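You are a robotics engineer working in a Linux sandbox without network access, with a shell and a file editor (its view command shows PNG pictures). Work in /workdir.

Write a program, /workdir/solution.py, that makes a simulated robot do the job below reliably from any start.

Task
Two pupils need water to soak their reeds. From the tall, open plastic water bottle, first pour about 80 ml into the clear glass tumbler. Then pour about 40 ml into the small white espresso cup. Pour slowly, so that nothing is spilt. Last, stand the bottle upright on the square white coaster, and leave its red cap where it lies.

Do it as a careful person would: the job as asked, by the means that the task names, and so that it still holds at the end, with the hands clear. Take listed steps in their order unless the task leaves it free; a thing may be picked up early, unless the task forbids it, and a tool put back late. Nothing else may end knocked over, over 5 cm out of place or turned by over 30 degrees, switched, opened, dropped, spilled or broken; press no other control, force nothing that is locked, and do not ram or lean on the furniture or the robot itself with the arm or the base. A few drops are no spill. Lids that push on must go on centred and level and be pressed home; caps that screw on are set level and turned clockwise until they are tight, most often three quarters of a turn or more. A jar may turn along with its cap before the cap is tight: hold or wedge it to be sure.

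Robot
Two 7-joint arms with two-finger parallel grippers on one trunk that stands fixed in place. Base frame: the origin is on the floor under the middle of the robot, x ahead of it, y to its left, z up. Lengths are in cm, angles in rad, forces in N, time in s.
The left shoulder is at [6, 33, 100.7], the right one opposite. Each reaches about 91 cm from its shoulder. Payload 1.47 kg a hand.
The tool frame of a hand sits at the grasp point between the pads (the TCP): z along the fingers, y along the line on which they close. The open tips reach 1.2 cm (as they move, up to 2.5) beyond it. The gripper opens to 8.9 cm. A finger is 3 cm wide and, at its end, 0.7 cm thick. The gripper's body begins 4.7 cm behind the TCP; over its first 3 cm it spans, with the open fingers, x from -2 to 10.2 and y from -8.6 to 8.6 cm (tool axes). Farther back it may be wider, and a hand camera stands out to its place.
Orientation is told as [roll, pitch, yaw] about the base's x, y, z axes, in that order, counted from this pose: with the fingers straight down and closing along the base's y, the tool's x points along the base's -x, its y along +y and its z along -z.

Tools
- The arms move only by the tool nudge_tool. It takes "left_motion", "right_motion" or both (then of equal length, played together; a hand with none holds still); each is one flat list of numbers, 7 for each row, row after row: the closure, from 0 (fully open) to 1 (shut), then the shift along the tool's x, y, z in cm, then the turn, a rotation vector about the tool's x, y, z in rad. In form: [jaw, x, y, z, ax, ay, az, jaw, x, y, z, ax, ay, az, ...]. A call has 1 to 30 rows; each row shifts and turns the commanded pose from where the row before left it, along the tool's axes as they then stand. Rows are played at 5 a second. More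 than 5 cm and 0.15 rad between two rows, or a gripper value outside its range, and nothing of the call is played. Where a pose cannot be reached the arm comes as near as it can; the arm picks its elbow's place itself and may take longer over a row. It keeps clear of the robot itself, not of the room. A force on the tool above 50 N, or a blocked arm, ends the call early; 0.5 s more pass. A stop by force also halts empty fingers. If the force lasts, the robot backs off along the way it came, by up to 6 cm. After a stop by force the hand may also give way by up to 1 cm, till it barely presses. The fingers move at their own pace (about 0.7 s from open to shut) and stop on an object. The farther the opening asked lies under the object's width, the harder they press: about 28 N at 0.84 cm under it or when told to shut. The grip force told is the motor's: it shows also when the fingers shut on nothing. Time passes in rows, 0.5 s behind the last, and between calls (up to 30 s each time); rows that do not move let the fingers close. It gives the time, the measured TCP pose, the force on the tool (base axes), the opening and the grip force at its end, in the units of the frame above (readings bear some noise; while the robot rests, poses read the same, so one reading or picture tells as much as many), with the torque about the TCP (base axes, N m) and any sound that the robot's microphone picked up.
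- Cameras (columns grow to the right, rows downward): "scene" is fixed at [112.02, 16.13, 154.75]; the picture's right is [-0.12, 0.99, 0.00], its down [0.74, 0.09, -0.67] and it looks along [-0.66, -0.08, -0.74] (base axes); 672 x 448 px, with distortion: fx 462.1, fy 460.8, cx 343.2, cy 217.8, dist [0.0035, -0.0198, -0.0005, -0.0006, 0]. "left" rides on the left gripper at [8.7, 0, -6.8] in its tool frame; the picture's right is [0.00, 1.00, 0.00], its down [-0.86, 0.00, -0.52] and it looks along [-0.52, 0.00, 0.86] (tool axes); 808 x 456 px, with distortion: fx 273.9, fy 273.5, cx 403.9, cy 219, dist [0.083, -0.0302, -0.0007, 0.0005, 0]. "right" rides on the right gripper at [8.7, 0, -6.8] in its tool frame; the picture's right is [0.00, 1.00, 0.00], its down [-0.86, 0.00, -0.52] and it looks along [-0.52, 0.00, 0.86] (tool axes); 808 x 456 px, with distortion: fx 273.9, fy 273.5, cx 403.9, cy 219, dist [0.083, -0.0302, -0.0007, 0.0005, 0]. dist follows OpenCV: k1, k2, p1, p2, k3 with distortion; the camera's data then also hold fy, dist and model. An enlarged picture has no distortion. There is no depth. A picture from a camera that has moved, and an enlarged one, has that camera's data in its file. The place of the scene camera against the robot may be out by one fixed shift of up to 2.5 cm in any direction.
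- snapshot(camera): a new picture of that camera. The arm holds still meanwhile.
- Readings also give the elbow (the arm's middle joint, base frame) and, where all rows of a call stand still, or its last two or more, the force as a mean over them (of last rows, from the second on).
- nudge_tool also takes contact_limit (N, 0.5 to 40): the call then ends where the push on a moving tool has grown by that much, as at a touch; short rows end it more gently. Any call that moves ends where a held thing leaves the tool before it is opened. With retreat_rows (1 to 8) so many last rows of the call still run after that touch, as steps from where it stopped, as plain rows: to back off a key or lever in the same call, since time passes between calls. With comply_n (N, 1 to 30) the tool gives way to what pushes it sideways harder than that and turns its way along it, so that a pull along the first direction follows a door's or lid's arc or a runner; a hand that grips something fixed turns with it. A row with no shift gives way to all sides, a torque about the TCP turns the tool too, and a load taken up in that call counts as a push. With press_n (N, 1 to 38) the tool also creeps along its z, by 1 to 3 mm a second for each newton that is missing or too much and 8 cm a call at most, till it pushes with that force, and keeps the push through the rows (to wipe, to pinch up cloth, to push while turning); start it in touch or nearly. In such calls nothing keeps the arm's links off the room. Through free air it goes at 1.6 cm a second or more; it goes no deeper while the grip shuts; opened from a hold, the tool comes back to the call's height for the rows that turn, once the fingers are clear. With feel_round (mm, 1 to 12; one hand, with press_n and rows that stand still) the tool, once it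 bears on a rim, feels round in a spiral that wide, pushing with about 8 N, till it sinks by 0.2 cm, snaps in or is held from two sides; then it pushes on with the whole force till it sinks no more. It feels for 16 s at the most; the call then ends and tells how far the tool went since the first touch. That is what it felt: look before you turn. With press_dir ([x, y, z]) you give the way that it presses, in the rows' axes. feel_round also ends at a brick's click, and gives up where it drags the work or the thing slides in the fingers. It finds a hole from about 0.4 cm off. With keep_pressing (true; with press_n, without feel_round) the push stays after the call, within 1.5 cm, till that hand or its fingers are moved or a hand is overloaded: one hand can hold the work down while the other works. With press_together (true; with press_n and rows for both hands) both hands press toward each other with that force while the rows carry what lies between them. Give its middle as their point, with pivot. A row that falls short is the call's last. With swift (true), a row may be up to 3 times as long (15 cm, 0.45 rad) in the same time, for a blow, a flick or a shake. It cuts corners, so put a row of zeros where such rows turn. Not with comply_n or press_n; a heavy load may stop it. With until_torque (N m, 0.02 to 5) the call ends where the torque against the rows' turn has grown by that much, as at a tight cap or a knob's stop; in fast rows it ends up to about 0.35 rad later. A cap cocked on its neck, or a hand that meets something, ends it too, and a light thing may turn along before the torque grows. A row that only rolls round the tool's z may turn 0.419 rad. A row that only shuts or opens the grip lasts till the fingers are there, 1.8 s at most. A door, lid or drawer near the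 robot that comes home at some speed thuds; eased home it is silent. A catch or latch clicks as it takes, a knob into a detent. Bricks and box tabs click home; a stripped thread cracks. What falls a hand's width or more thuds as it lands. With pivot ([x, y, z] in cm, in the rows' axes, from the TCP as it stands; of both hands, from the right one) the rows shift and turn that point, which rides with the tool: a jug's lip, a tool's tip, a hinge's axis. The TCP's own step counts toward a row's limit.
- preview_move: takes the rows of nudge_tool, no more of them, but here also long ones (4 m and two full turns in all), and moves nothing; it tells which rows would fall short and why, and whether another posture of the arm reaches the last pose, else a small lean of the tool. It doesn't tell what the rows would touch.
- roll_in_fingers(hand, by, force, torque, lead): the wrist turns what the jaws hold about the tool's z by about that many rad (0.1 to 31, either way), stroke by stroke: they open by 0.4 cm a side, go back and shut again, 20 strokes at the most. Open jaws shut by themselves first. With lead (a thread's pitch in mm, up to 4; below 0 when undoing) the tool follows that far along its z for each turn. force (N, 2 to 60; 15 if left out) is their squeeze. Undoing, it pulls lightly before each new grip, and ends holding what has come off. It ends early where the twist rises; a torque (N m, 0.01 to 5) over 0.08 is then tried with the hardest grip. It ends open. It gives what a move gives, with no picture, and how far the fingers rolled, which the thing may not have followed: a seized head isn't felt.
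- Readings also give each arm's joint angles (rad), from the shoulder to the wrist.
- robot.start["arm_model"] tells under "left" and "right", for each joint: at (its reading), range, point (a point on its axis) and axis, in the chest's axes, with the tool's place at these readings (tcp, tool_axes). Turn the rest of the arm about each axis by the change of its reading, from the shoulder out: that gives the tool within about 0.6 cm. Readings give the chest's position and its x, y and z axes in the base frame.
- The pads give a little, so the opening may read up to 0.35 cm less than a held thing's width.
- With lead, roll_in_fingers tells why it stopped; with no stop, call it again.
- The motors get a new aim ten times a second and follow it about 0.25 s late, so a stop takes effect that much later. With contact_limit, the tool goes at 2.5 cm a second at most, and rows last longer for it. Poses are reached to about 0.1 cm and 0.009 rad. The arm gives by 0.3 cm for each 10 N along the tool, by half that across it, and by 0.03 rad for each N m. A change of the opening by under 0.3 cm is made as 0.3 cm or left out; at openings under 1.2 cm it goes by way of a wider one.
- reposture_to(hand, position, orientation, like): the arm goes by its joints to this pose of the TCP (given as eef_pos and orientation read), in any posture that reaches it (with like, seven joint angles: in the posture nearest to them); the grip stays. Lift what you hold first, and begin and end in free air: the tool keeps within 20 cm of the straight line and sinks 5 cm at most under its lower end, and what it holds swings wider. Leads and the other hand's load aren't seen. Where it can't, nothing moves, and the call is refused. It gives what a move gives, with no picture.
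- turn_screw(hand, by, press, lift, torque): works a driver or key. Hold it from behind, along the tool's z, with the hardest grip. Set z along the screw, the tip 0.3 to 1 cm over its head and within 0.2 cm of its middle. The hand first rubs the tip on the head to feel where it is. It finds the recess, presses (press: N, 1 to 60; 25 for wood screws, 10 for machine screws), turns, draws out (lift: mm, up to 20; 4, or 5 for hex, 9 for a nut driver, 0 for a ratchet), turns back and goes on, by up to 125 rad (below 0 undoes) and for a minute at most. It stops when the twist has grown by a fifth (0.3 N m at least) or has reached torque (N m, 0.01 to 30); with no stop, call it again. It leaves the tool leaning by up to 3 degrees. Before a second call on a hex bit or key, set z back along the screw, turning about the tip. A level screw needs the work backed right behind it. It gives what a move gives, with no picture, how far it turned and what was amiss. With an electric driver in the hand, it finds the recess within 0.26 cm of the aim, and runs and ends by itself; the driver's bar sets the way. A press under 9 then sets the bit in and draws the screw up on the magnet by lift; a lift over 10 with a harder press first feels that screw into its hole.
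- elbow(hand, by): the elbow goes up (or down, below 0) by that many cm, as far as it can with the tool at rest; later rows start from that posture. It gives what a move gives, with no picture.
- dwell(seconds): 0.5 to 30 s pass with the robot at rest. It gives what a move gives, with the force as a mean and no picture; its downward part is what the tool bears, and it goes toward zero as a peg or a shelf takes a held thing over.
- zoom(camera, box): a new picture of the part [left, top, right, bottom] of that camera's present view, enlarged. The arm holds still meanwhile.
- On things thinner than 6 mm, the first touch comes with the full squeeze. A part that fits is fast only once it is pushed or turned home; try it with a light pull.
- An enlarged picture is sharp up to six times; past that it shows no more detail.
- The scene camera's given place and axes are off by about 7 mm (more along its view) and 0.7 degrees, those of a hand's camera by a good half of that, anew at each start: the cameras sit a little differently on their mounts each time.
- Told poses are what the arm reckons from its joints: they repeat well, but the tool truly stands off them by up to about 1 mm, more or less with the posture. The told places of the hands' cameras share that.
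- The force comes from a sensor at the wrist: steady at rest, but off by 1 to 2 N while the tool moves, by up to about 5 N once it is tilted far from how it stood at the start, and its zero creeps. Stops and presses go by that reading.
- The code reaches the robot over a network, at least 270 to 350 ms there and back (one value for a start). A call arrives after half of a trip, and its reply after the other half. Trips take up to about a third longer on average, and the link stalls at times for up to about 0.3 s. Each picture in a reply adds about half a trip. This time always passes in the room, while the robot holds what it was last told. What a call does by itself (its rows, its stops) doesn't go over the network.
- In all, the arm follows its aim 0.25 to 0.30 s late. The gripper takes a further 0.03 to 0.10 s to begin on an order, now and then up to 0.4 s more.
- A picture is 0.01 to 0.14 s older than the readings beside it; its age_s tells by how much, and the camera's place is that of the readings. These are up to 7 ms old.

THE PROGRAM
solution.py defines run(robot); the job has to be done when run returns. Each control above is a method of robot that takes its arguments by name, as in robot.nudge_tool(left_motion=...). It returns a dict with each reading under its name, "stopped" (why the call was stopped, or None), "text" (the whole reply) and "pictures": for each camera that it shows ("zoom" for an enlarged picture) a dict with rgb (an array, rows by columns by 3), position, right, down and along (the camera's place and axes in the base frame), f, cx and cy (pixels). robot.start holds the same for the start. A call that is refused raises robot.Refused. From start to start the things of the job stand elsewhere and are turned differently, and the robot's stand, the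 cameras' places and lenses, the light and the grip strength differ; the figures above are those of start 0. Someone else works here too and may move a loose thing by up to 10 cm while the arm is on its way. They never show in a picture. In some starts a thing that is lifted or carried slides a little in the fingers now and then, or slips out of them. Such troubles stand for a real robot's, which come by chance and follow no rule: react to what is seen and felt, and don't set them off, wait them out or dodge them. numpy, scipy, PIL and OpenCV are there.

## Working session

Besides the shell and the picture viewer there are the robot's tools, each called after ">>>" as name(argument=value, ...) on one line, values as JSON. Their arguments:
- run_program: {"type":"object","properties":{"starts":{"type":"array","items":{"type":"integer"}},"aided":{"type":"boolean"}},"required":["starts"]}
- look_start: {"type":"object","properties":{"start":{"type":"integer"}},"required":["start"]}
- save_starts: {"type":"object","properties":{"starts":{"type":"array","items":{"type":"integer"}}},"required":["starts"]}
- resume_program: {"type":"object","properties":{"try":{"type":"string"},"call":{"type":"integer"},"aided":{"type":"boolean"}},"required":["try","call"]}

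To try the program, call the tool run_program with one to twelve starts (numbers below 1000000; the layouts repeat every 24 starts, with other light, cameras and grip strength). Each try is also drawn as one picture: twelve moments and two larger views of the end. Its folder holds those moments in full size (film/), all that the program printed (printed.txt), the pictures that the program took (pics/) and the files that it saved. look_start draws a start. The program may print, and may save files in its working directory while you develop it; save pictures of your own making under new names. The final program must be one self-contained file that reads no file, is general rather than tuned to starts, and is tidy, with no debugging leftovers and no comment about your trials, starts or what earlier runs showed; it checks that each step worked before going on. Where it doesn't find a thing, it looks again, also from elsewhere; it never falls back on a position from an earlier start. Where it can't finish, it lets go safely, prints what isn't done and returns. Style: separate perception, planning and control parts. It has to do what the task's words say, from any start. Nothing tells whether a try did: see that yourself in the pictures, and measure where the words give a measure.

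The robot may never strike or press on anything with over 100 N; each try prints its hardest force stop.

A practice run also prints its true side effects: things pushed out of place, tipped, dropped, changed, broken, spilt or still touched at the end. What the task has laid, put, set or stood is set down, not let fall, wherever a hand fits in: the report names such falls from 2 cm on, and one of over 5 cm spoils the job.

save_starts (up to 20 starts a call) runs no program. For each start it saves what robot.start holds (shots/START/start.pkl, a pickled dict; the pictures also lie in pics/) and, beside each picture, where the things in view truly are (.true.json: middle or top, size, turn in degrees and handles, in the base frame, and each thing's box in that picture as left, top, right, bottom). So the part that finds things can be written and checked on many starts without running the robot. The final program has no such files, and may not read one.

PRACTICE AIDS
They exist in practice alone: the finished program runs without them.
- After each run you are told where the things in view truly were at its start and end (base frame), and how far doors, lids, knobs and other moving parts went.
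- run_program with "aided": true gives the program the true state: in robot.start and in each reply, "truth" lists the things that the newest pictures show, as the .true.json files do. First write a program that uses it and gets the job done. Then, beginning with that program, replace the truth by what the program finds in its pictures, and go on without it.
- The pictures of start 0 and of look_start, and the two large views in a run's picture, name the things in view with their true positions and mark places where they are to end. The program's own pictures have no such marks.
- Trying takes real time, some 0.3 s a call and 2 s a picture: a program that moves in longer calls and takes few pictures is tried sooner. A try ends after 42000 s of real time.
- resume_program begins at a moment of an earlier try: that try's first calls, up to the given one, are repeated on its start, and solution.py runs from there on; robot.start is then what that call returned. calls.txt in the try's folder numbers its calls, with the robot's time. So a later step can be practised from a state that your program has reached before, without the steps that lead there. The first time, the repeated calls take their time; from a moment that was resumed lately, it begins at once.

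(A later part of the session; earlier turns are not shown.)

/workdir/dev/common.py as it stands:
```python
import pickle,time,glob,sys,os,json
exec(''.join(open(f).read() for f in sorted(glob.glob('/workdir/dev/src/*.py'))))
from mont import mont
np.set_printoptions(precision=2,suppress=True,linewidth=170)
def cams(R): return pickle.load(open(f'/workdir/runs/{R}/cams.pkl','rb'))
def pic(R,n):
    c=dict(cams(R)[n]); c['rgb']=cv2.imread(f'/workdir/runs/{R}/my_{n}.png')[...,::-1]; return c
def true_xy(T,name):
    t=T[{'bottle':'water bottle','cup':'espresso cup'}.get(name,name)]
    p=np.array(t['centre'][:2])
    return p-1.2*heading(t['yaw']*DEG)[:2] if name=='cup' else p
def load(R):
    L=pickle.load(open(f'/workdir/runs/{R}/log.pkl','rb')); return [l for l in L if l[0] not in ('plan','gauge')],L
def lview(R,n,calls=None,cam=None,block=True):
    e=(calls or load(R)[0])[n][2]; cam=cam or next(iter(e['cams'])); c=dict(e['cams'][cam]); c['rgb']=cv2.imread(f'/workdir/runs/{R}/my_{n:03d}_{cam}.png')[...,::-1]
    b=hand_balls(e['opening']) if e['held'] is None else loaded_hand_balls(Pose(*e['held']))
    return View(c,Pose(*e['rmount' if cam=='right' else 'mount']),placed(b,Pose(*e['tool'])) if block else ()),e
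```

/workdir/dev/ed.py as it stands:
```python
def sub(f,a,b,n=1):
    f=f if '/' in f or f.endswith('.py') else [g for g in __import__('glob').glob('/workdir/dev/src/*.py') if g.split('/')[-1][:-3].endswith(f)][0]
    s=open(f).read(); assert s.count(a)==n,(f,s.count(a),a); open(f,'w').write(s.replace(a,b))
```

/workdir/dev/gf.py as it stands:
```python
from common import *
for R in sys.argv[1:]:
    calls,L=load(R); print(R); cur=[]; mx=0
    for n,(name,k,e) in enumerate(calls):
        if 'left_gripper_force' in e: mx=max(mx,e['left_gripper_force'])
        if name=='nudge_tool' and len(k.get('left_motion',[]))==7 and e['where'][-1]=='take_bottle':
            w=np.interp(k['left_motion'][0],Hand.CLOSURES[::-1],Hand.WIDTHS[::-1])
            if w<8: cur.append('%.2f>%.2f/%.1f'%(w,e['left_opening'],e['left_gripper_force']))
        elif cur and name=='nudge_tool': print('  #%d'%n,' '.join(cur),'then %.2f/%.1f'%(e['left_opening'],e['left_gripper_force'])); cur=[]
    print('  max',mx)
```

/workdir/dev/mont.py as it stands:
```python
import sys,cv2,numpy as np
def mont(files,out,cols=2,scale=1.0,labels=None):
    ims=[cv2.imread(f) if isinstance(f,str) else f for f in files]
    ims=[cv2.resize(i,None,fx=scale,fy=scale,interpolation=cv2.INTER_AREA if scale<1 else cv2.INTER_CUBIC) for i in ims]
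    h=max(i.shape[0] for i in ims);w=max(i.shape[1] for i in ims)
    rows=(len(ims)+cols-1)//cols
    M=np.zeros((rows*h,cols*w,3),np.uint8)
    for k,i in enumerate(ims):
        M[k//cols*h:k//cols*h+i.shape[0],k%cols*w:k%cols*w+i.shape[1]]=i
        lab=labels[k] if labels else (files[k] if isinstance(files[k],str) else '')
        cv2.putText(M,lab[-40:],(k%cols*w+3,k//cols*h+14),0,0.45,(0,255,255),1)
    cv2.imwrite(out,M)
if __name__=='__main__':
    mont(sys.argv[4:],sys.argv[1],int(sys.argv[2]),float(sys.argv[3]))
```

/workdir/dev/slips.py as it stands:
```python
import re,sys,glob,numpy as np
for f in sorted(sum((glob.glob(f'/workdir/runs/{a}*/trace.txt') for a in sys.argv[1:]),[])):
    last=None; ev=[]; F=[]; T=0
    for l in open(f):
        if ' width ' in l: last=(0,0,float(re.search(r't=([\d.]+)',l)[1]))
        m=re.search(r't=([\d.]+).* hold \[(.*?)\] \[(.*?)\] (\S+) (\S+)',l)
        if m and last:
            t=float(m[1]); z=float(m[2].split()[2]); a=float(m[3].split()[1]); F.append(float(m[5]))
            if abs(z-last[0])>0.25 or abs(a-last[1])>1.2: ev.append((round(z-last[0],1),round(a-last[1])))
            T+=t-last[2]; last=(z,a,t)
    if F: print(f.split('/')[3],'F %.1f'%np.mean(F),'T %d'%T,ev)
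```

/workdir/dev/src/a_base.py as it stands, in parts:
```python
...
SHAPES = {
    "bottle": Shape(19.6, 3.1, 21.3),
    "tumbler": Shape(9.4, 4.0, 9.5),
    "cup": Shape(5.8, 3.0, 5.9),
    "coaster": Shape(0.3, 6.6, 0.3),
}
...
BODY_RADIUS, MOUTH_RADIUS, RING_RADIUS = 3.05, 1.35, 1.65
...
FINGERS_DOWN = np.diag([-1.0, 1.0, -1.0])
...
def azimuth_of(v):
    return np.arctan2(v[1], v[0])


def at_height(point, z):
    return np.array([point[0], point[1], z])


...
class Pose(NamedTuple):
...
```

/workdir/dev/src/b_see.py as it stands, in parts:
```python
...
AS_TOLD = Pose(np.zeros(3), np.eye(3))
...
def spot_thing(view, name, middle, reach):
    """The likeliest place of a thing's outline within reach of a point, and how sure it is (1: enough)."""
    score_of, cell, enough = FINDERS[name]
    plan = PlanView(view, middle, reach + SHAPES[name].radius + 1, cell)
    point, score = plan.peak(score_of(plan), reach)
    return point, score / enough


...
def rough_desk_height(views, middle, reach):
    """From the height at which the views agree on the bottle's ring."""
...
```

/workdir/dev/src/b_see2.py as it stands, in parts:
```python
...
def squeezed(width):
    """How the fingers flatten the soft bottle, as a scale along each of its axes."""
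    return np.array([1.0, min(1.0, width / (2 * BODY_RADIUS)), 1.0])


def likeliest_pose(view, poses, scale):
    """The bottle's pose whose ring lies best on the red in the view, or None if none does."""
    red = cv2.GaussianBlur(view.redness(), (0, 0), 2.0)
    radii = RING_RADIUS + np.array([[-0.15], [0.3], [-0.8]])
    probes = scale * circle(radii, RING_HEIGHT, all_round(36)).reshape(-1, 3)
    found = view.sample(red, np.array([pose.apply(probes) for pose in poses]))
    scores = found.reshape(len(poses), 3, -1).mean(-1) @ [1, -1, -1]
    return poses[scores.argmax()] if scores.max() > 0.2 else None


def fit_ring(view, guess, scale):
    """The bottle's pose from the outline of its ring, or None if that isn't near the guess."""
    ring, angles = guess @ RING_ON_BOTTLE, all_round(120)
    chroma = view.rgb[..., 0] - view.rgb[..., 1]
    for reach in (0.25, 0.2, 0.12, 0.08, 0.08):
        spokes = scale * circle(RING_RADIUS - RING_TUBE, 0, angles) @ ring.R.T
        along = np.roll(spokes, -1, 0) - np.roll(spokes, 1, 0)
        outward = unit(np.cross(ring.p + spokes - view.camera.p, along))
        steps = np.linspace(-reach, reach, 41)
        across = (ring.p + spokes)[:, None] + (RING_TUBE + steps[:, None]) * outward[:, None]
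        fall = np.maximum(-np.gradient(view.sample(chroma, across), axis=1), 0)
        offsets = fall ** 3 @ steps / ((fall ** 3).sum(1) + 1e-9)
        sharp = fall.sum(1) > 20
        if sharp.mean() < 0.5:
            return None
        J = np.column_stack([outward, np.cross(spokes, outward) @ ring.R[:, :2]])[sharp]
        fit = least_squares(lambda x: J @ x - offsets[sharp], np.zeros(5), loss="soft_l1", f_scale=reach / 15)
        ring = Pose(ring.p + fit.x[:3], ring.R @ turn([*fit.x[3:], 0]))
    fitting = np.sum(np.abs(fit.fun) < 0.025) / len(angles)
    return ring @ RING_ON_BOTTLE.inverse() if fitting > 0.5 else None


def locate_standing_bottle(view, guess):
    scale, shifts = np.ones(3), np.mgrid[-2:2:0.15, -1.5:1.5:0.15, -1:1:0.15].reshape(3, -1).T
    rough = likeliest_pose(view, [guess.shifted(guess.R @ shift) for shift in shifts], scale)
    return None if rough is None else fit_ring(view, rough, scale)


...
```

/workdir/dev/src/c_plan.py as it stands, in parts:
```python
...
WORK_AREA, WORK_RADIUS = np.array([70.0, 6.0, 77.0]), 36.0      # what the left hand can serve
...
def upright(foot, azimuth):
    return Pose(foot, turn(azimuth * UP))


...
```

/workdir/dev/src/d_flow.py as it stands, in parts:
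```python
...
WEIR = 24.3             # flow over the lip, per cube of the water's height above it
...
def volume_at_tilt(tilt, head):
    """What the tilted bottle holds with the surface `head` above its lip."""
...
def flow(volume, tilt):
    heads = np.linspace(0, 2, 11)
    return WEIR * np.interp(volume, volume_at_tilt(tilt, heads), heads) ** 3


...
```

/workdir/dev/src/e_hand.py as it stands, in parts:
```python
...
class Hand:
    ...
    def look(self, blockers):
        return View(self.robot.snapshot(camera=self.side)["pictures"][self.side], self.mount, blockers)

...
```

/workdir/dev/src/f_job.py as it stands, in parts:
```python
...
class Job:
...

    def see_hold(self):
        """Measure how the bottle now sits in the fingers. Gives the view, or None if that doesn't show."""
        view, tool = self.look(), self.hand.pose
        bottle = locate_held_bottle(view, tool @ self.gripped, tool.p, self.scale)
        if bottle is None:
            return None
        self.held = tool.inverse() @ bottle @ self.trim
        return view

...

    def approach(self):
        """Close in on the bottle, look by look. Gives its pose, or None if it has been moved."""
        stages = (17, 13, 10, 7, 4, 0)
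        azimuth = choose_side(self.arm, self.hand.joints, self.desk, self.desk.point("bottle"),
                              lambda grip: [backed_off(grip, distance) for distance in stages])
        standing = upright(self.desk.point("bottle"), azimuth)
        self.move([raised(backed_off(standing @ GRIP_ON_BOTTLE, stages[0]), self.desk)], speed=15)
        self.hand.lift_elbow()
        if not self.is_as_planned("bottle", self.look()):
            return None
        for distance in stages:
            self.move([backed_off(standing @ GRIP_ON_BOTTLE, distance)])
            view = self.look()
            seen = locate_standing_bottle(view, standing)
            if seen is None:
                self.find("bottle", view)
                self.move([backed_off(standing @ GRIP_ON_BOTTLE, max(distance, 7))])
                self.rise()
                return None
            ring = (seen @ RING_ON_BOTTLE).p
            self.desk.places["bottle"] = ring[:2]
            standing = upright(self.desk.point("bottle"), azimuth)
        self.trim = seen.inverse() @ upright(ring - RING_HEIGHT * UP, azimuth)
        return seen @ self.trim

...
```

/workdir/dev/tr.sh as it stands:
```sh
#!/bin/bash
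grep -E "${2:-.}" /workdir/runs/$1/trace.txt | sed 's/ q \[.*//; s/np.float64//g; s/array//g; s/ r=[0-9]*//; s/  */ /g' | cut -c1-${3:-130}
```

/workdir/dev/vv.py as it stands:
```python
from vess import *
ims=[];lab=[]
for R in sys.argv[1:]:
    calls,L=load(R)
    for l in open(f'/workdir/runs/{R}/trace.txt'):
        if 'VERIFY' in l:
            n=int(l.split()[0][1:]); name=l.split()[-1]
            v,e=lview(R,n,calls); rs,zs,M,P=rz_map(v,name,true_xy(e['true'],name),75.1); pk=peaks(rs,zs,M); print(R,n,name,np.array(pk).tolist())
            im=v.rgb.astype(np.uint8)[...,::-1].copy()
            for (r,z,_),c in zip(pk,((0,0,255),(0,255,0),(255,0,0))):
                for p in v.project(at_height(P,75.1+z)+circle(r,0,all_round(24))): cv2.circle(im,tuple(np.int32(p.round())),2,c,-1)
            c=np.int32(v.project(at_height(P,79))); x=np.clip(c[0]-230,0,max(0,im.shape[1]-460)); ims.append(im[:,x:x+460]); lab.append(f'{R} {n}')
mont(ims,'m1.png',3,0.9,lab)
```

```bash
cd /workdir/dev && R=$(cd ../runs; ls -d 015_*); python slips.py 015; python pours.py $R | grep -v call; python gf.py $R | grep -E "start|max|then" | sed 's/.*then//' | tr '\n' ' '; echo; for r in $R; do echo $r; ./tr.sh $r "MOVED|SOUND|NONE|GAUGE None|level None|ring None|left the" 120; done; python vv.py $R | cut -c1-50
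```

```text
015_start24 F 13.8 T 159 []
015_start25 F 12.9 T 191 [(-1.4, -2), (-0.0, -3), (-0.5, -2), (-0.6, -1)]
015_start28 F 15.3 T 152 []
015_start29 F 13.1 T 130 [(-0.2, -20), (-0.1, -4), (-1.0, -3)]
015_start30 F 13.2 T 331 [(-0.2, -8), (-0.1, -8), (-0.0, -5), (-0.1, -8), (-0.0, -10), (-0.1, -13), (0.0, -7), (0.0, -3), (-0.1, -3), (-0.2, -8), (-0.2, -4), (-0.9, -8), (-0.4, -9), (-0.7, -2), (-0.1, -3), (0.1, -3), (-0.1, 3), (-0.4, -1)]
015_start31 F 13.0 T 185 [(-0.1, -21), (-0.6, -1)]
015_start32 F 13.4 T 159 [(-0.3, -1), (-0.3, -6), (-0.1, -6), (-0.0, -9), (-0.6, -2), (-0.1, -2)]
015_start34 F 11.7 T 119 []
015_start35 F 13.0 T 122 [(-1.0, 0), (-0.2, -6), (-0.0, -4), (-0.4, -2), (-0.2, -1)]
015_start24 V 225.5 want 80.0 got 76.9 rows 50 tilt change by held after -0.10
015_start24 V 148.6 want 40.0 got 34.5 rows 35 tilt change by held after -0.16
015_start24 V 114.1 want 5.5 got 4.5 rows 21 tilt change by held after -0.05
015_start25 V 208.5 want 80.0 got 79.7 rows 50 tilt change by held after -0.11
015_start25 V 128.8 want 40.0 got 34.7 rows 35 tilt change by held after -0.44
015_start25 V 94.1 want 5.3 got 4.3 rows 21 tilt change by held after -0.18
015_start28 V 222.0 want 80.0 got 78.4 rows 50 tilt change by held after -0.06
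015_start28 V 143.6 want 40.0 got 35.8 rows 35 tilt change by held after 0.05
015_start28 V 107.7 want 4.2 got 4.4 rows 20 tilt change by held after -0.06
015_start29 V 255.1 want 80.0 got 81.3 rows 50 tilt change by held after 0.07
015_start29 V 173.9 want 40.0 got 38.8 rows 35 tilt change by held after -0.15
015_start30 V 270.3 want 80.0 got 43.2 rows 50 tilt change by held after -1.71
015_start30 V 227.1 want 36.8 got 39.6 rows 33 tilt change by held after -0.01
015_start30 V 187.5 want 40.0 got 43.2 rows 35 tilt change by held after 0.06
015_start31 V 230.1 want 80.0 got 76.8 rows 50 tilt change by held after -0.01
015_start31 V 153.3 want 40.0 got 32.1 rows 35 tilt change by held after -0.29
015_start31 V 121.2 want 7.9 got 4.6 rows 22 tilt change by held after -0.23
015_start32 V 258.9 want 80.0 got 82.5 rows 50 tilt change by held after -0.04
015_start32 V 176.3 want 40.0 got 39.4 rows 35 tilt change by held after 0.01
015_start34 V 219.1 want 80.0 got 79.1 rows 50 tilt change by held after -0.10
015_start34 V 140.0 want 40.0 got 38.8 rows 35 tilt change by held after 0.00
015_start35 V 286.7 want 80.0 got 86.1 rows 50 tilt change by held after 0.11
015_start35 V 200.5 want 40.0 got 39.8 rows 35 tilt change by held after -1.61
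015_start24  5.60/14.0   max 14.3 015_start25  5.47/12.5  5.60/14.1  5.60/13.9   max 15.1 015_start28  5.52/15.1   max 15.9 015_start29  5.55/14.0  5.52/14.0   max 14.7 015_start30  5.60/12.5  5.57/14.6  5.64/11.7  5.57/12.3  5.36/15.8  5.36/14.5  5.36/15.2   max 16.2 015_start31  5.63/14.1  5.63/16.4   max 16.9 015_start32  5.52/14.1  5.61/13.4   max 14.5 015_start34  5.57/12.1   max 12.6 015_start35  5.47/13.8  5.33/16.4   max 17.4 
015_start24
015_start25
#49 t=115.1 MOVED water bottle [64.3, -3.7, 85.7] [64.5, -4.1, 85.7] hand [64.46 -3.99 88.52]
#59 t=130.5 ring None
#108 t=220.5 level None
015_start28
015_start29
015_start30
#164 t=329.4 MOVED water bottle [67.0, -0.4, 85.7] [66.8, -0.1, 85.6] hand [67.19 -0.7 87.07]
#291 t=589.9 MOVED water bottle [66.1, 0.2, 85.8] [65.4, 0.7, 85.6] hand [66.94 -0.32 88.44]
015_start31
015_start32
#79 t=203.4 MOVED water bottle [68.7, -1.9, 85.8] [68.4, -1.2, 85.6] hand [68.9 -2.5 88.13]
015_start34
015_start35
015_start24 117 tumbler [[2.89, 4.24, 0.45], [2.3,
015_start24 121 cup [[2.49, 3.3, 0.62], [2.58, 3.6
015_start25 211 tumbler [[3.26, 3.96, 0.54], [3.34
015_start25 215 cup [[2.51, 3.46, 0.6], [2.31, 4.4
015_start28 114 tumbler [[3.35, 3.8, 0.52], [2.81,
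015_start28 118 cup [[2.49, 3.42, 0.67], [2.31, 4.
015_start29 142 tumbler [[3.41, 3.8, 0.55], [2.65,
015_start29 146 cup [[2.48, 3.32, 0.61], [2.28, 4.
015_start30 406 tumbler [[3.32, 3.92, 0.55], [3.52
015_start30 410 cup [[2.52, 3.66, 0.65], [2.35, 4.
015_start31 168 tumbler [[3.4, 3.74, 0.56], [3.22,
015_start31 172 cup [[2.55, 3.26, 0.53], [2.4, 3.4
015_start32 150 tumbler [[3.4, 3.84, 0.56], [2.74,
015_start32 154 cup [[2.47, 3.34, 0.6], [2.57, 3.7
015_start34 101 tumbler [[3.29, 3.92, 0.56], [3.41
015_start34 105 cup [[2.48, 3.42, 0.6], [2.57, 4.0
015_start35 142 tumbler [[3.39, 3.92, 0.54], [3.31
015_start35 146 cup [[2.53, 3.32, 0.56], [2.28, 4.
```

```bash
cd /workdir/dev && cat t25.py; python gf.py 015_start30 015_start35 015_start31 | cut -c1-6,60-; ./tr.sh 015_start25 "." 150 | sed -n '8,40p'
```

```text
from fitflow import *
k=(3.05/3)**2
D=data([(R,k) for R in ('008_start4','009_start6','009_start1','009_start5')]+[(os.path.basename(R),1) for R in sorted(glob.glob('/workdir/runs/01*')) if os.path.exists(R+'/log.pkl')])
def slipped(p): return p['held'].steps_to(p['held_after'],0.5,1.5*DEG)>1
D=[d for d in D if not any(slipped(p) for p in d[2]) and len(d[2][0]['tilts'])>3]
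tab=table(BOTTLE_BORES); print(np.array([d[1] for d in D]).round(0)); print(np.array([d[3] for d in D]).round(0))
models={'W':([23],lambda x:lambda h,t:x[0]*h**3),
 'W,L':([23,.7],lambda x:lambda h,t:x[0]*max(h+x[1]*np.cos(t),0)**3*(h>0)),
 'W,L,p':([23,.7,3],lambda x:lambda h,t:x[0]*max(h+x[1]*np.cos(t),0)**x[2]*(h>0))}
for u in (0,1):
  for nm,(x0,f) in models.items():
    def res(x):
        out=[]
        for R,v,P,got in D:
            w=v
            for p in P: w=sim(w,p,tab,f(x),u)
            out.append(got-(v-w))
        return np.array(out)
    r=least_squares(res,x0,diff_step=1e-3); print(u,nm,r.x.round(2).tolist(),'rms %.2f'%np.sqrt(np.mean(r.fun**2)),r.fun.round(0).astype(int))
015_st
  #39 .8 5.60>5.83/5.5 5.60>5.83/5.5 5.10>5.60/13.1 5.10>5.60/13.3 then 5.60/12.5
  #93 .3 5.60>5.83/5.5 5.60>5.83/5.7 5.11>5.57/14.4 5.11>5.57/14.0 then 5.57/14.6
  #1440.1 5.60>5.83/6.9 5.60>5.83/6.9 5.19>5.64/11.8 5.19>5.64/11.7 then 5.64/11.7
  #1920.5 5.60>5.83/5.4 5.60>5.83/5.4 5.10>5.57/12.5 5.10>5.57/12.0 then 5.57/12.3
  #2730.0 5.60>5.72/3.5 5.60>5.72/3.8 5.10>5.47/10.6 5.10>5.47/10.6 4.79>5.36/15.1 4.79>5.36/15.2 then 5.36/15.8
  #3240.1 5.60>5.72/3.8 5.60>5.72/3.7 5.10>5.47/9.5 5.10>5.47/9.8 4.79>5.36/15.3 4.79>5.36/15.3 then 5.36/14.5
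  #3800.2 5.60>5.72/3.9 5.60>5.72/4.0 5.10>5.47/10.4 5.10>5.47/9.1 4.79>5.36/15.9 4.79>5.36/15.3 then 5.36/15.2
  max 
015_st
  #39 .2 5.60>5.80/4.9 5.60>5.80/5.3 5.10>5.47/14.2 5.10>5.47/14.1 then 5.47/13.8
  #1160.2 5.60>5.76/9.0 5.60>5.76/3.5 5.10>5.44/11.9 5.10>5.44/10.8 4.79>5.33/16.5 4.79>5.33/16.8 then 5.33/16.4
  max 
015_st
  #39 .9 5.60>5.85/7.5 5.60>5.85/8.2 5.27>5.68/15.3 5.27>5.63/14.4 then 5.63/14.1
  #91 .8 5.60>5.85/8.2 5.60>5.85/7.8 5.24>5.63/16.3 5.24>5.63/16.9 then 5.63/16.4
  max 
#18 t=65.3 ring (([-0.32, 0.61, 0.67]), ([-0.56, -0.34]))
#20 t=68.2 ring (([-0.01, 0.15, 0.1 ]), ([0.69, 0.13]))
#22 t=70.8 ring (([0.01, 0.14, 0.06]), ([0.23, 0.02]))
#24 t=73.5 ring (([0.04, 0.12, 0.03]), ([-0.08, -0.09]))
#26 t=75.7 ring (([0.04, 0.12, 0.01]), ([-0.01, -0.21]))
#28 t=78.2 ring (([ 0.05, 0.1 , -0. ]), ([-0.13, -0.17]))
#38 t=90.0 width 5.625 5.55
#40 t=93.2 hold [-0.26 0.12 -1.45] [ 0.24 -1.93 0.06] 5.47 12.5 err [ 0.11 0.1 -0. ]
#42 t=98.1 hold [-0.19 0.1 -1.46] [ 0.2 -2.23 0.06] 5.47 12.0 err [0.09 0.05 0.02]
#42 t=98.1 side -56 swing -24
#44 t=101.8 hold [-0.23 0.08 -1.46] [ 0.16 -1.97 0.06] 5.47 11.7 err [ 0.07 0.06 -0.01]
#46 t=108.0 force -1.87 [64.45 -4. 89.57]
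#47 t=111.5 STOPPED stopped in row 13 (left hand): the force on the tool changed by as much as was asked; the commanded pose now lies on the row's lin
#48 t=113.5 force 0.35 [64.46 -3.99 88.52]
#49 t=115.1 MOVED water bottle [64.3, -3.7, 85.7] [64.5, -4.1, 85.7] hand [64.46 -3.99 88.52]
#54 t=124.6 side -56 swing -24
#56 t=128.4 elbow [-0.46 0.28 0.47 2.27 -1.28 -0.92 0.56] [ 18.4 36.4 127.5] 991, -3.061] right_elbow: [2.89, -50.71, 124.41] chest position: [0.01, -
#57 t=128.4 confirm bottle share 1.00 [-0.06 0.13]
#57 t=128.4 confirm cup share 1.00 [0.04 0.03]
#57 t=128.4 confirm tumbler share 0.44 [ 0.11 -0.09]
#59 t=130.5 ring None
#59 t=130.5 confirm bottle share 1.00 [-0.09 0.18]
#61 t=134.2 side -64 swing -32
#63 t=137.6 elbow [-0.45 0.45 0.44 2. -1.57 -0.97 0.74] [ 22.3 38.39 125. ] 991, -3.061] right_elbow: [2.89, -50.71, 124.41] chest position: [0.01, -0
#64 t=137.6 confirm bottle share 1.00 [-0.02 0.14]
#64 t=137.6 confirm cup share 1.00 [-0. 0.04]
#64 t=137.6 confirm tumbler share 0.29 None
#64 t=137.6 spot tumbler 13.0 0.43 [10.3 3.82]
#66 t=139.8 ring (([-0.31, 0.66, 0.65]), ([-0. , -0.04]))
#68 t=142.7 ring (([-0.17, 0.36, 0.25]), ([ 0.13, -0.11]))
#70 t=145.2 ring (([-0.04, 0.2 , 0.09]), ([0.45, 0.05]))
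#72 t=147.7 ring (([-0.03, 0.18, 0.05]), ([0.32, 0.12]))
#74 t=150.0 ring (([-0.02, 0.16, 0.02]), ([0.11, 0.02]))
```

```bash
cd /workdir/dev && cat > t30.py <<'E'
from common import *
import inspect,re
src=open('src/b_see2.py').read()
f=src[src.index('def likeliest_pose'):src.index('def locate_standing_bottle')]
f=f.replace('    return ring @ RING','    Q.append((round(float(sharp.mean()),2),round(float(fitting),2)))\n    return ring @ RING').replace('            return None','            Q.append((round(float(sharp.mean()),2),0)); return None').replace('    return poses[','    Q.append(round(float(scores.max()),2))\n    return poses[')
Q=[]; exec(f)
for R in sys.argv[1:]:
    calls,L=load(R); out=[]
    ns=[n for n,c in enumerate(calls) if c[0]=='snapshot' and c[2]['where'][-2:]==['approach','look']]
    for n in ns[:9]:
        v,e=lview(R,n,calls); t=Pose(*e['tool']); P=at_height(true_xy(e['true'],'bottle'),75.05)
        if t.p[2]>103.2 and n-1 not in ns and calls[n-1][0]=='elbow': continue
        Q.clear(); r=locate_standing_bottle(v,upright(P,azimuth_of(t.R[:,2]))); out.append('%d:%s'%(np.linalg.norm((t.p-P)[:2]),str(Q).replace(' ','')))
    print(R[9:],*out)
    ns=[n for n,c in enumerate(calls) if c[0]=='snapshot' and 'see_hold' in c[2]['where']]; q=[]
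    for n in ns:
        v,e=lview(R,n,calls); Q.clear(); fit_ring(v,Pose(*e['tool'])@Pose(*calls[n+1][2]['held']),squeezed(e['opening']+.08)); q+=Q
    print('   held fitting',np.sort(np.array(q)[:,1])[:12])
E
python t30.py $(cd ../runs; ls -d 015_*) 013_start26; python t25.py
```

```text
24
   held fitting [0.93 0.93 0.93 0.94 0.95 0.95 0.96 0.96 0.96 0.97 0.97 0.97]
25
   held fitting [0.96 0.96 0.96 0.96 0.97 0.97 0.97 0.97 0.97 0.97 0.97 0.97]
28
   held fitting [0.89 0.91 0.92 0.92 0.93 0.93 0.94 0.95 0.95 0.95 0.95 0.96]
29
   held fitting [0.67 0.67 0.96 0.96 0.96 0.97 0.97 0.97 0.97 0.97 0.97 0.98]
30
   held fitting [0.83 0.84 0.85 0.85 0.86 0.87 0.88 0.88 0.88 0.88 0.88 0.88]
31
   held fitting [0.58 0.58 0.59 0.94 0.94 0.94 0.94 0.95 0.95 0.96 0.98 0.99]
32
   held fitting [0.83 0.84 0.87 0.87 0.87 0.88 0.88 0.88 0.9  0.9  0.91 0.91]
34
   held fitting [0.97 0.98 0.98 0.98 0.98 0.98 0.99 1.   1.   1.   1.   1.  ]
35
   held fitting [0.95 0.95 0.97 0.97 0.97 0.97 0.97 0.97 0.97 0.97 0.98 0.99]
26
   held fitting [1. 1. 1. 1. 1. 1.]
[236. 161. 214. 138. 103. 223. 149. 138. 226. 134. 282. 199. 239. 128. 290. 210. 282. 196. 271. 186. 237. 240. 239. 268. 267. 287. 210. 182. 240. 160. 242. 171. 162.
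 236. 121. 150. 240. 237. 236. 225. 282. 282. 287. 286. 290. 290. 225. 149. 114. 209. 129.  94. 222. 144. 108. 255. 174. 227. 187. 230. 153. 121. 259. 176. 219. 140.
 287.]
[76. 36. 76. 35.  5. 74. 10. 39. 92. 37. 83. 39. 80.  8. 80. 40. 86. 41. 85. 36.  0.  1. -1.  0. -0. 77. 36. 27. 80. 38. 71.  9. 35. 81. 10. 42. -2.  1.  1. -0.  0. -0.
  0.  0.  0.  0. 77. 34.  5. 80. 35.  4. 78. 36.  4. 81. 39. 40. 43. 77. 32.  5. 83. 39. 79. 39. 86.]
0 W [11.01] rms 26.74 [ 22  14  18  11   3  16   7  15  17  18  24  14  20   3  21  15  27  16  26  11 -58 -57 -25 -58 -25  19  11  12  22  13  12   4  10  23   7  17 -61 -58 -23 -59 -58 -25
 -58 -24 -58 -24  18  10   2  21   9   2  20  11   2  23  14  18  19  19   7   1  24  15  21  14  28]
0 W,L [10.63, -4.27] rms 25.21 [ 21   5   9  -5  -1  11   5   0  11   5  36  12  19  -1  35  15  39  13  35   6 -59 -57 -20 -50 -15  32  11  10  21   2  13   4   0  21   4   4 -61 -59 -18 -64 -46 -13
 -45 -12 -44 -11  14  -4  -1  11  -9  -3  14  -4   0  28   6  21  14  15  -5  -3  29   8  14  -2  41]
0 W,L,p [9.17, -6.11, 1.26] rms 25.16 [ 24   6  11  -4  -3  13   3   0   2   2  37   9  20  -2  36  12  39  10  36   3 -58 -56 -22 -49 -18  32   9   8  23   1  14   2  -1  23   2   3 -59 -57 -21 -62 -46 -16
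 -44 -15 -44 -14  16  -4  -3  14  -9  -4  16  -4  -2  29   5  18  12  17  -6  -5  30   6  16  -2  42]
1 W [21.68] rms 8.32 [  4   2   3   0   1  -1   4   2  -2   5   5   0   4   0   1   0   9   7   8  -2 -18 -22  -5 -19  -3   1   1   5   5  -1  -6   0  -3   5   4   3 -21 -18  -3 -22 -19  -3
 -20  -3 -22  -3   1  -3  -1   5  -3   0   3  -4   0   9   2   3   6   2  -5  -4   6   4   6   3  11]
1 W,L [21.16, -1.27] rms 7.48 [  4  -1   0  -5   0  -2   3  -3  -4   0   9  -1   4  -2   6   0  13   7  12  -4 -14 -18  -3 -13  -1   6   1   4   6  -4  -6   0  -7   5   3  -2 -17 -14  -1 -19 -13  -1
 -13  -1 -15  -1  -1  -7  -2   2 -10  -2   1 -10  -1  11  -1   5   4   1  -9  -5   8   1   5  -2  16]
1 W,L,p [4919.55, -0.3, 24.97] rms 5.16 [  2  -4   2  -2   4  -1   3  -2  11   4   6  -2   5  -1   3  -2  10   8  10  -4  -5 -11  -1  -4   0   2   0   5   5  -4  -6  -2  -7   5   3  -1  -7  -4   1 -10  -5   0
  -6   0  -9   0   0  -6  -2   4  -7   0   2  -8  -2   9  -1   1   3   2  -8  -7   7   1   6   0  12]
```

```bash
cd /workdir/dev && sed -i "s/and len(d\[2\]\[0\]\['tilts'\])>3\]/and d[3]>3]/" t25.py && sed -i "s/c\[2\]\['where'\]\[-2:\]==\['approach','look'\]/'approach' in c[2]['where']/; /'see_hold' in/,\$d" t30.py && python t30.py $(cd ../runs; ls -d 015_*) 013_start26; python t25.py; cat fitflow.py
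```

```text
24 16:[] 12:[] 9:[] 6:[] 4:[] 0:[]
25 16:[] 13:[] 9:[] 6:[] 3:[] 0:[] 16:[]
28 16:[] 12:[] 9:[] 6:[] 4:[] 0:[]
29 16:[] 13:[] 9:[] 6:[] 3:[] 0:[] 16:[]
30 16:[] 12:[] 9:[] 6:[] 3:[] 0:[] 16:[]
31 16:[] 12:[] 9:[] 6:[] 3:[] 0:[] 16:[]
32 16:[] 13:[] 9:[] 6:[] 4:[] 0:[]
34 16:[] 12:[] 9:[] 6:[] 3:[] 0:[]
35 16:[] 12:[] 9:[] 6:[] 3:[] 0:[] 16:[]
26 16:[] 12:[] 9:[] 6:[] 3:[] 0:[] 16:[]
[236. 161. 214. 138. 103. 223. 149. 138. 226. 134. 282. 199. 239. 128. 290. 210. 282. 196. 271. 186. 287. 210. 182. 240. 160. 242. 171. 162. 236. 121. 150. 225. 149.
 114. 209. 129.  94. 222. 144. 108. 255. 174. 227. 187. 230. 153. 121. 259. 176. 219. 140. 287.]
[76. 36. 76. 35.  5. 74. 10. 39. 92. 37. 83. 39. 80.  8. 80. 40. 86. 41. 85. 36. 77. 36. 27. 80. 38. 71.  9. 35. 81. 10. 42. 77. 34.  5. 80. 35.  4. 78. 36.  4. 81. 39.
 40. 43. 77. 32.  5. 83. 39. 79. 39. 86.]
0 W [23.52] rms 3.23 [ 2  1 -3 -3  0 -4  4  1 -1  6  3  0 -1 -1  0  0  6  1  6 -4 -2 -3  2  1 -2 -8  0 -4  2  4  3 -2 -5 -1  1 -4 -1 -1 -3  0  3  0  4  4 -2 -7 -3  3  0  0  0  7]
0 W,L [24.23, 0.57] rms 2.95 [ 1  2 -2 -1  1 -4  4  3  0  8  1 -1 -1  0 -2  0  4  1  4 -3 -5 -4  2  0  0 -9  0 -3  2  4  4 -2 -3  0  2 -2  0  0 -1  1  1  1  2  4 -2 -5 -2  2  1  1  2  5]
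0 W,L,p [23.16, 0.58, 2.85] rms 2.94 [ 1  2 -2 -1  1 -4  4  3 -1  8  1 -1 -1  0 -2  0  4  1  4 -3 -5 -4  2  1  0 -9  0 -3  2  4  4 -2 -3  0  2 -2  0  0 -1  1  1  1  3  5 -2 -5 -2  2  1  1  2  5]
1 W [24.13] rms 3.57 [ 1  0  0 -2  1 -3  3  0 -4  3  2 -3  1 -1 -2 -2  6  5  6 -5 -2 -1  3  2 -3 -9 -1 -6  2  4  0 -2 -5 -1  3 -5 -1  0 -7  0  6  0  1  3 -1 -7 -4  3  1  3  1  8]
1 W,L [24.97, 0.67] rms 3.21 [  1   1   1   1   1  -3   3   3  -4   6  -1  -3   1   0  -5  -3   3   5   3  -4  -5  -2   3   2  -1 -10  -1  -4   2   4   2  -2  -3  -1   4  -2   0   0  -4   0   4   0
   0   4  -1  -5  -3   2   2   4   3   5]
1 W,L,p [25.78, 0.67, 3.11] rms 3.21 [  1   1   1   1   1  -3   3   2  -3   6  -1  -3   1   0  -5  -3   3   5   3  -4  -5  -2   3   2  -1 -10  -1  -4   2   4   2  -2  -3  -1   4  -2   0   0  -4   0   4   0
   0   4  -1  -5  -3   2   2   4   3   5]
from pours import *
import common
def data(runs):
    D=[]
    for R,k in runs:
        P=pours(R)
        for p in P:
            i=0; off=[]; gaps_=[]
            for c,n,a,b,t0,t1 in p['rows']:
                off.append(b-p['tilts'][i+n-1]/DEG); i+=n
            p['off']=np.mean(off)*DEG; p['pause']=p['rows'][-1][5]-p['rows'][-1][4]-p['rows'][-1][1]*0.2 if len(p['rows'])>1 else 0.9
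        if R=='009_start5': D+= [(R,218.5*k,P[:2],89*k),(R,129.5*k,P[2:],35.9*k)]
        else: D+=[(R,p['v']*k,[p],(p['v']-p['left'])*k) for p in P if p['left']]
    return D
T=np.arange(60,110,0.25)*DEG; H=np.linspace(0,2.4,25)
def table(bores):
    common.BOTTLE_BORES=bores; return np.array([common.volume_at_tilt(t,H) for t in T])
def sim(v,p,tab,q,useoff,lag=0):
    tilts=p['tilts']+useoff*p['off']; rows=np.arange(len(tilts)); ends=(rows+1)*ROW_TIME+rows//MOST_ROWS*p['pause']
    times=np.column_stack([ends-0.999*ROW_TIME,ends]).ravel(); s=None
    for t in np.interp(np.arange(0,ends[-1]+0.5,0.05),times,np.r_[tilts[0],np.repeat(tilts,2)[:-1]]):
        s=t if s is None or lag<=0.01 else s+(t-s)*(1-np.exp(-0.05/lag))
        x=(s-T[0])/(T[1]-T[0]); i=int(x); row=tab[i]*(1-(x-i))+tab[i+1]*(x-i)
        v-=0.05*q(np.interp(v,row,H),s)
    return v
if __name__=='__main__':
  k=(3.05/3)**2
  D=data([(R,k) for R in ('008_start4','009_start6','009_start1','009_start5')]+[(R,1) for R in sys.argv[1:]])
  tab=table((2.65,3.05,3.05,2.9,2.6,1.28,1.28))
  print([d[0][4:] for d in D]); print(np.array([d[1] for d in D]).round(0)); print(np.array([d[3] for d in D]))
  models={'W':([19],lambda x:lambda h,t:x[0]*h**2),
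   'W,p':([19,2],lambda x:lambda h,t:x[0]*h**x[1]),
   'W,h0':([19,0],lambda x:lambda h,t:x[0]*max(h-x[1],0)**2*(h>0)),
   'W1.5':([19],lambda x:lambda h,t:x[0]*h**1.5),
   'W,p,t':([19,2,0],lambda x:lambda h,t:x[0]*h**x[1]*np.exp(x[2]*(t/DEG-90)))}
  for u in (0,1):
    for nm,(x0,f) in models.items():
        def res(x):
            out=[]
            for R,v,P,got in D:
                w=v
                for p in P: w=sim(w,p,tab,f(x),u)
                out.append(got-(v-w))
            return np.array(out)
        r=least_squares(res,x0,diff_step=1e-3); print(u,nm,r.x.round(3).tolist(),'rms %.2f'%np.sqrt(np.mean(r.fun**2)),r.fun.round(1))
```

```bash
cd /workdir/dev && sed -i "s/src.index('def locate_standing_bottle')/src.index('def locate_held_bottle')/" t30.py && python t30.py $(cd ../runs; ls -d 015_*) 013_start26; sed -i "s/^ 'W,L,p'.*/ 'W,c':([23,2],lambda x:lambda h,t:x[0]*(1+x[1]*np.cos(t))*h**3)}/; s/for u in (0,1)/for u in (0,)/" t25.py; python t25.py | tail -1
```

```text
24 16:[0.24,(1.0,1.0)] 12:[0.44,(1.0,1.0)] 9:[0.54,(1.0,1.0)] 6:[0.57,(0.99,0.98)] 4:[0.73,(1.0,1.0)] 0:[0.92,(1.0,1.0)]
25 16:[0.2] 13:[0.47,(1.0,1.0)] 9:[0.61,(1.0,1.0)] 6:[0.61,(1.0,1.0)] 3:[0.78,(1.0,1.0)] 0:[0.92,(1.0,1.0)] 16:[0.2]
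28 16:[0.25,(1.0,1.0)] 12:[0.48,(1.0,1.0)] 9:[0.55,(1.0,1.0)] 6:[0.57,(1.0,1.0)] 4:[0.76,(1.0,1.0)] 0:[0.93,(1.0,1.0)]
29 16:[0.28,(1.0,1.0)] 13:[0.52,(1.0,1.0)] 9:[0.64,(1.0,1.0)] 6:[0.59,(1.0,1.0)] 3:[0.79,(1.0,1.0)] 0:[0.83,(1.0,1.0)] 16:[0.29,(0.97,0.97)]
30 16:[0.26,(1.0,1.0)] 12:[0.49,(1.0,1.0)] 9:[0.56,(1.0,1.0)] 6:[0.4,(1.0,0.99)] 3:[0.59,(1.0,1.0)] 0:[0.78,(1.0,1.0)] 16:[0.28,(1.0,1.0)]
31 16:[0.33,(1.0,1.0)] 12:[0.52,(1.0,1.0)] 9:[0.58,(1.0,1.0)] 6:[0.59,(1.0,1.0)] 3:[0.75,(1.0,1.0)] 0:[0.97,(1.0,1.0)] 16:[0.34,(1.0,1.0)]
32 16:[0.29,(1.0,1.0)] 13:[0.41,(1.0,0.99)] 9:[0.43,(1.0,1.0)] 6:[0.46,(1.0,1.0)] 4:[0.59,(1.0,1.0)] 0:[0.87,(1.0,1.0)]
34 16:[0.28,(1.0,1.0)] 12:[0.5,(1.0,1.0)] 9:[0.63,(1.0,0.99)] 6:[0.66,(1.0,1.0)] 3:[0.75,(1.0,1.0)] 0:[0.91,(1.0,0.99)]
35 16:[0.3,(1.0,1.0)] 12:[0.5,(1.0,1.0)] 9:[0.55,(1.0,1.0)] 6:[0.47,(1.0,1.0)] 3:[0.66,(1.0,1.0)] 0:[0.85,(1.0,1.0)] 16:[0.3,(1.0,1.0)]
26 16:[0.24,(1.0,1.0)] 12:[0.51,(1.0,1.0)] 9:[0.57,(1.0,1.0)] 6:[0.66,(1.0,0.97)] 3:[0.8,(1.0,1.0)] 0:[0.95,(1.0,1.0)] 16:[0.24,(1.0,1.0)]
0 W,c [24.28, 2.16] rms 2.95 [ 1  2 -2 -1  1 -4  4  3 -1  8  1 -1 -1  0 -2  0  4  1  4 -3 -5 -4  2  0  0 -9  0 -3  2  4  4 -2 -3  0  2 -2  0  0 -1  1  1  1  3  4 -2 -5 -2  2  1  1  2  5]
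```

```bash
cd /workdir/dev && python - <<'E'
from ed import sub
sub('see2','def likeliest_pose(view, poses, scale):','def likeliest_pose(view, poses, scale, enough):')
sub('see2','if scores.max() > 0.2 else None','if scores.max() > enough else None')
sub('see2','for shift in shifts], scale)','for shift in shifts], scale, enough=0.08)')
sub('see2','likeliest_pose(view, poses, scale)\n','likeliest_pose(view, poses, scale, enough=0.2)\n')
sub('flow','''def flow(volume, tilt):
    heads = np.linspace(0, 2, 11)
    return WEIR * np.interp(volume, volume_at_tilt(tilt, heads), heads) ** 3
''','''def flow(volume, tilt):
    heads = np.linspace(0, 2, 11)
    head = np.interp(volume, volume_at_tilt(tilt, heads), heads)
    return WEIR * (1 + 2 * np.cos(tilt)) * head ** 3
''')
sub('flow',"# flow over the lip, per cube of the water's height above it","# flow from the level bottle, per cube of the water's height over the lip")
sub('hand','while missing > 2.5 and','while missing > 3.5 and')
sub('hand','FORCE_PER_CM = 16.0','FORCE_PER_CM = 17.0')
sub('job','GRIP_FORCE = 13.5','GRIP_FORCE = 13.0')
sub('hand','np.clip(missing / self.FORCE_PER_CM, 0.31, 0.5)','np.clip(missing / self.FORCE_PER_CM, 0.31, 0.55)')
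sub('hand','2 * BODY_RADIUS + 1.0, force','2 * BODY_RADIUS + 1.15, force')
E
cat > t31.py <<'E'
from common import *
from multiprocessing import Pool
def one(R):
    calls,L=load(R)
    ns=[0]+[n for n,c in enumerate(calls) if c[0]=='snapshot' and 'survey' in c[2]['where'] and 'left' in c[2]['cams']]
    views=[]
    for n in ns:
        if n==0:
            e=calls[0][2]; R_=Rotation.from_euler("xyz", e['left_orientation']).as_matrix() @ FINGERS_DOWN
            e.update(tool=(np.array(e['left_eef_pos']),R_),held=None,opening=8.88,mount=tuple(AS_TOLD))
        v,e=lview(R,n,calls,'left'); views.append(v)
    z=rough_desk_height(views[1:],WORK_AREA,WORK_RADIUS); s='%s z%.2f'%(R[9:],z)
    for name,sh in SHAPES.items():
        spots=[spot_thing(v,name,at_height(WORK_AREA,z+sh.mark),WORK_RADIUS)[0] for v in views]
        B=[(np.sort([spot_thing(v,name,p,2.0)[1] for v in views]),np.linalg.norm(p[:2]-true_xy(e['true'],name))) for p in spots]
        good=max([b for b,d in B if d<2.5],key=sum); bad=max([b for b,d in B if d>=2.5]+[np.zeros(5)],key=sum)
        s+=' | %s %s bad %.1f/%.1f'%(name[:3],good.round(1),bad.sum(),bad[-2])
    return s
with Pool(4) as p: print('\n'.join(p.map(one,sys.argv[1:])))
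E
time python t31.py $(cd ../runs; ls -d 015_* 012_* 014_*)
```

```text
11 z75.33 | bot [0.9 1.8 1.8 1.8 1.9] bad 0.0/0.0 | tum [0.4 1.1 1.5 1.7 1.9] bad 2.1/0.6 | cup [1.4 1.5 1.5 1.6 1.6] bad 0.0/0.0 | coa [1.3 1.4 1.4 1.4 1.5] bad 0.0/0.0
26 z74.77 | bot [0.  1.4 1.5 1.6 1.8] bad 0.2/0.0 | tum [0.7 1.  1.1 1.2 1.4] bad 0.0/0.0 | cup [0.  1.4 1.4 1.5 1.5] bad 1.8/0.6 | coa [1.4 1.4 1.4 1.4 1.4] bad 0.0/0.0
27 z76.12 | bot [1.  1.4 1.5 1.7 1.9] bad 0.0/0.0 | tum [0.4 1.2 1.6 1.7 1.8] bad 2.1/0.6 | cup [1.4 1.5 1.5 1.6 1.6] bad 0.0/0.0 | coa [1.3 1.4 1.5 1.5 1.5] bad 0.0/0.0
3 z74.60 | bot [0.  1.3 1.6 1.8 2. ] bad 0.1/0.0 | tum [0.3 1.1 1.6 1.7 1.7] bad 1.6/0.5 | cup [1.3 1.4 1.5 1.5 1.6] bad 0.0/0.0 | coa [1.3 1.4 1.4 1.5 1.5] bad 0.0/0.0
4 z75.51 | bot [1.1 1.7 1.8 1.9 1.9] bad 0.0/0.0 | tum [0.9 1.2 1.3 1.4 1.9] bad 0.0/0.0 | cup [1.4 1.5 1.5 1.5 1.5] bad 0.0/0.0 | coa [1.3 1.3 1.4 1.4 1.4] bad 0.0/0.0
5 z75.02 | bot [0.  1.6 1.6 1.7 1.9] bad 0.2/0.0 | tum [1.  1.3 1.3 1.7 1.7] bad 0.0/0.0 | cup [1.2 1.4 1.4 1.5 1.5] bad 0.0/0.0 | coa [1.3 1.5 1.5 1.5 1.5] bad 0.0/0.0
0 z75.05 | bot [1.4 1.4 1.7 1.8 1.9] bad 0.0/0.0 | tum [0.  0.8 1.3 1.4 1.5] bad 1.6/0.3 | cup [1.5 1.6 1.6 1.7 1.8] bad 0.0/0.0 | coa [0.6 1.3 1.5 1.5 1.5] bad 1.4/0.4
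11 z75.31 | bot [0.9 1.8 1.8 1.9 1.9] bad 0.0/0.0 | tum [0.4 1.1 1.3 1.7 1.8] bad 2.0/0.7 | cup [1.4 1.5 1.6 1.6 1.7] bad 0.0/0.0 | coa [1.3 1.4 1.4 1.4 1.4] bad 0.0/0.0
7 z75.07 | bot [0.4 1.5 1.6 1.7 1.8] bad 0.0/0.0 | tum [0.7 1.2 1.7 1.7 2. ] bad 0.0/0.0 | cup [0.  1.4 1.4 1.5 1.5] bad 1.1/0.2 | coa [1.4 1.5 1.5 1.5 1.5] bad 0.0/0.0
9 z74.55 | bot [0.  0.7 1.4 1.7 1.8] bad 0.2/0.0 | tum [0.8 1.1 1.4 1.6 1.7] bad 5.5/1.6 | cup [0.  1.3 1.4 1.4 1.5] bad 1.0/0.3 | coa [1.3 1.4 1.4 1.4 1.5] bad 0.0/0.0
24 z74.44 | bot [1.4 1.7 1.8 1.8 1.9] bad 0.0/0.0 | tum [0.  1.2 1.4 1.5 1.9] bad 2.7/0.7 | cup [1.6 1.6 1.7 1.8 1.8] bad 0.0/0.0 | coa [0.7 0.9 1.4 1.5 1.5] bad 1.0/0.1
25 z75.04 | bot [0.  1.6 1.6 1.7 2. ] bad 0.2/0.0 | tum [1.2 1.2 1.3 1.3 1.3] bad 0.0/0.0 | cup [0.  1.4 1.5 1.5 1.5] bad 1.0/0.2 | coa [1.4 1.5 1.5 1.5 1.5] bad 0.0/0.0
28 z74.82 | bot [0.  1.7 1.8 1.9 1.9] bad 0.4/0.0 | tum [0.8 1.1 1.3 2.1 2.1] bad 1.7/0.7 | cup [1.4 1.6 1.7 1.7 1.7] bad 0.0/0.0 | coa [0.8 1.3 1.3 1.4 1.4] bad 0.0/0.0
29 z75.49 | bot [0.  1.5 1.6 1.7 1.9] bad 0.2/0.0 | tum [0.8 1.2 1.2 1.4 1.5] bad 0.0/0.0 | cup [1.3 1.4 1.4 1.4 1.6] bad 0.0/0.0 | coa [1.3 1.5 1.5 1.5 1.5] bad 0.0/0.0
30 z75.51 | bot [0.  1.7 1.8 1.8 1.9] bad 0.1/0.0 | tum [0.6 1.2 1.3 1.5 1.7] bad 0.0/0.0 | cup [0.8 1.4 1.5 1.5 1.6] bad 0.0/0.0 | coa [1.3 1.5 1.5 1.5 1.5] bad 0.0/0.0
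31 z74.57 | bot [0.  1.4 1.6 1.7 1.9] bad 0.3/0.0 | tum [0.7 1.1 1.4 1.6 2. ] bad 1.6/0.5 | cup [0.  1.4 1.4 1.5 1.5] bad 0.9/0.2 | coa [1.3 1.4 1.4 1.4 1.4] bad 0.0/0.0
32 z75.10 | bot [0.  1.4 1.8 1.8 1.8] bad 0.2/0.0 | tum [1.1 1.2 1.3 1.5 1.7] bad 0.0/0.0 | cup [0.2 1.4 1.5 1.5 1.5] bad 0.7/0.1 | coa [1.4 1.5 1.5 1.5 1.5] bad 0.0/0.0
34 z76.04 | bot [0.  1.3 1.5 1.6 1.9] bad 0.2/0.0 | tum [0.3 1.  1.2 1.3 1.7] bad 1.3/0.2 | cup [0.  0.  1.5 1.5 1.5] bad 2.1/0.5 | coa [0.6 1.3 1.5 1.5 1.5] bad 0.0/0.0
35 z75.88 | bot [0.9 1.6 1.7 1.8 1.8] bad 0.0/0.0 | tum [0.1 0.4 1.1 1.5 1.5] bad 2.2/0.6 | cup [1.4 1.4 1.5 1.6 1.6] bad 0.0/0.0 | coa [1.3 1.5 1.5 1.5 1.5] bad 0.0/0.0
real	5m0.207s
user	9m14.121s
sys	0m13.634s
```

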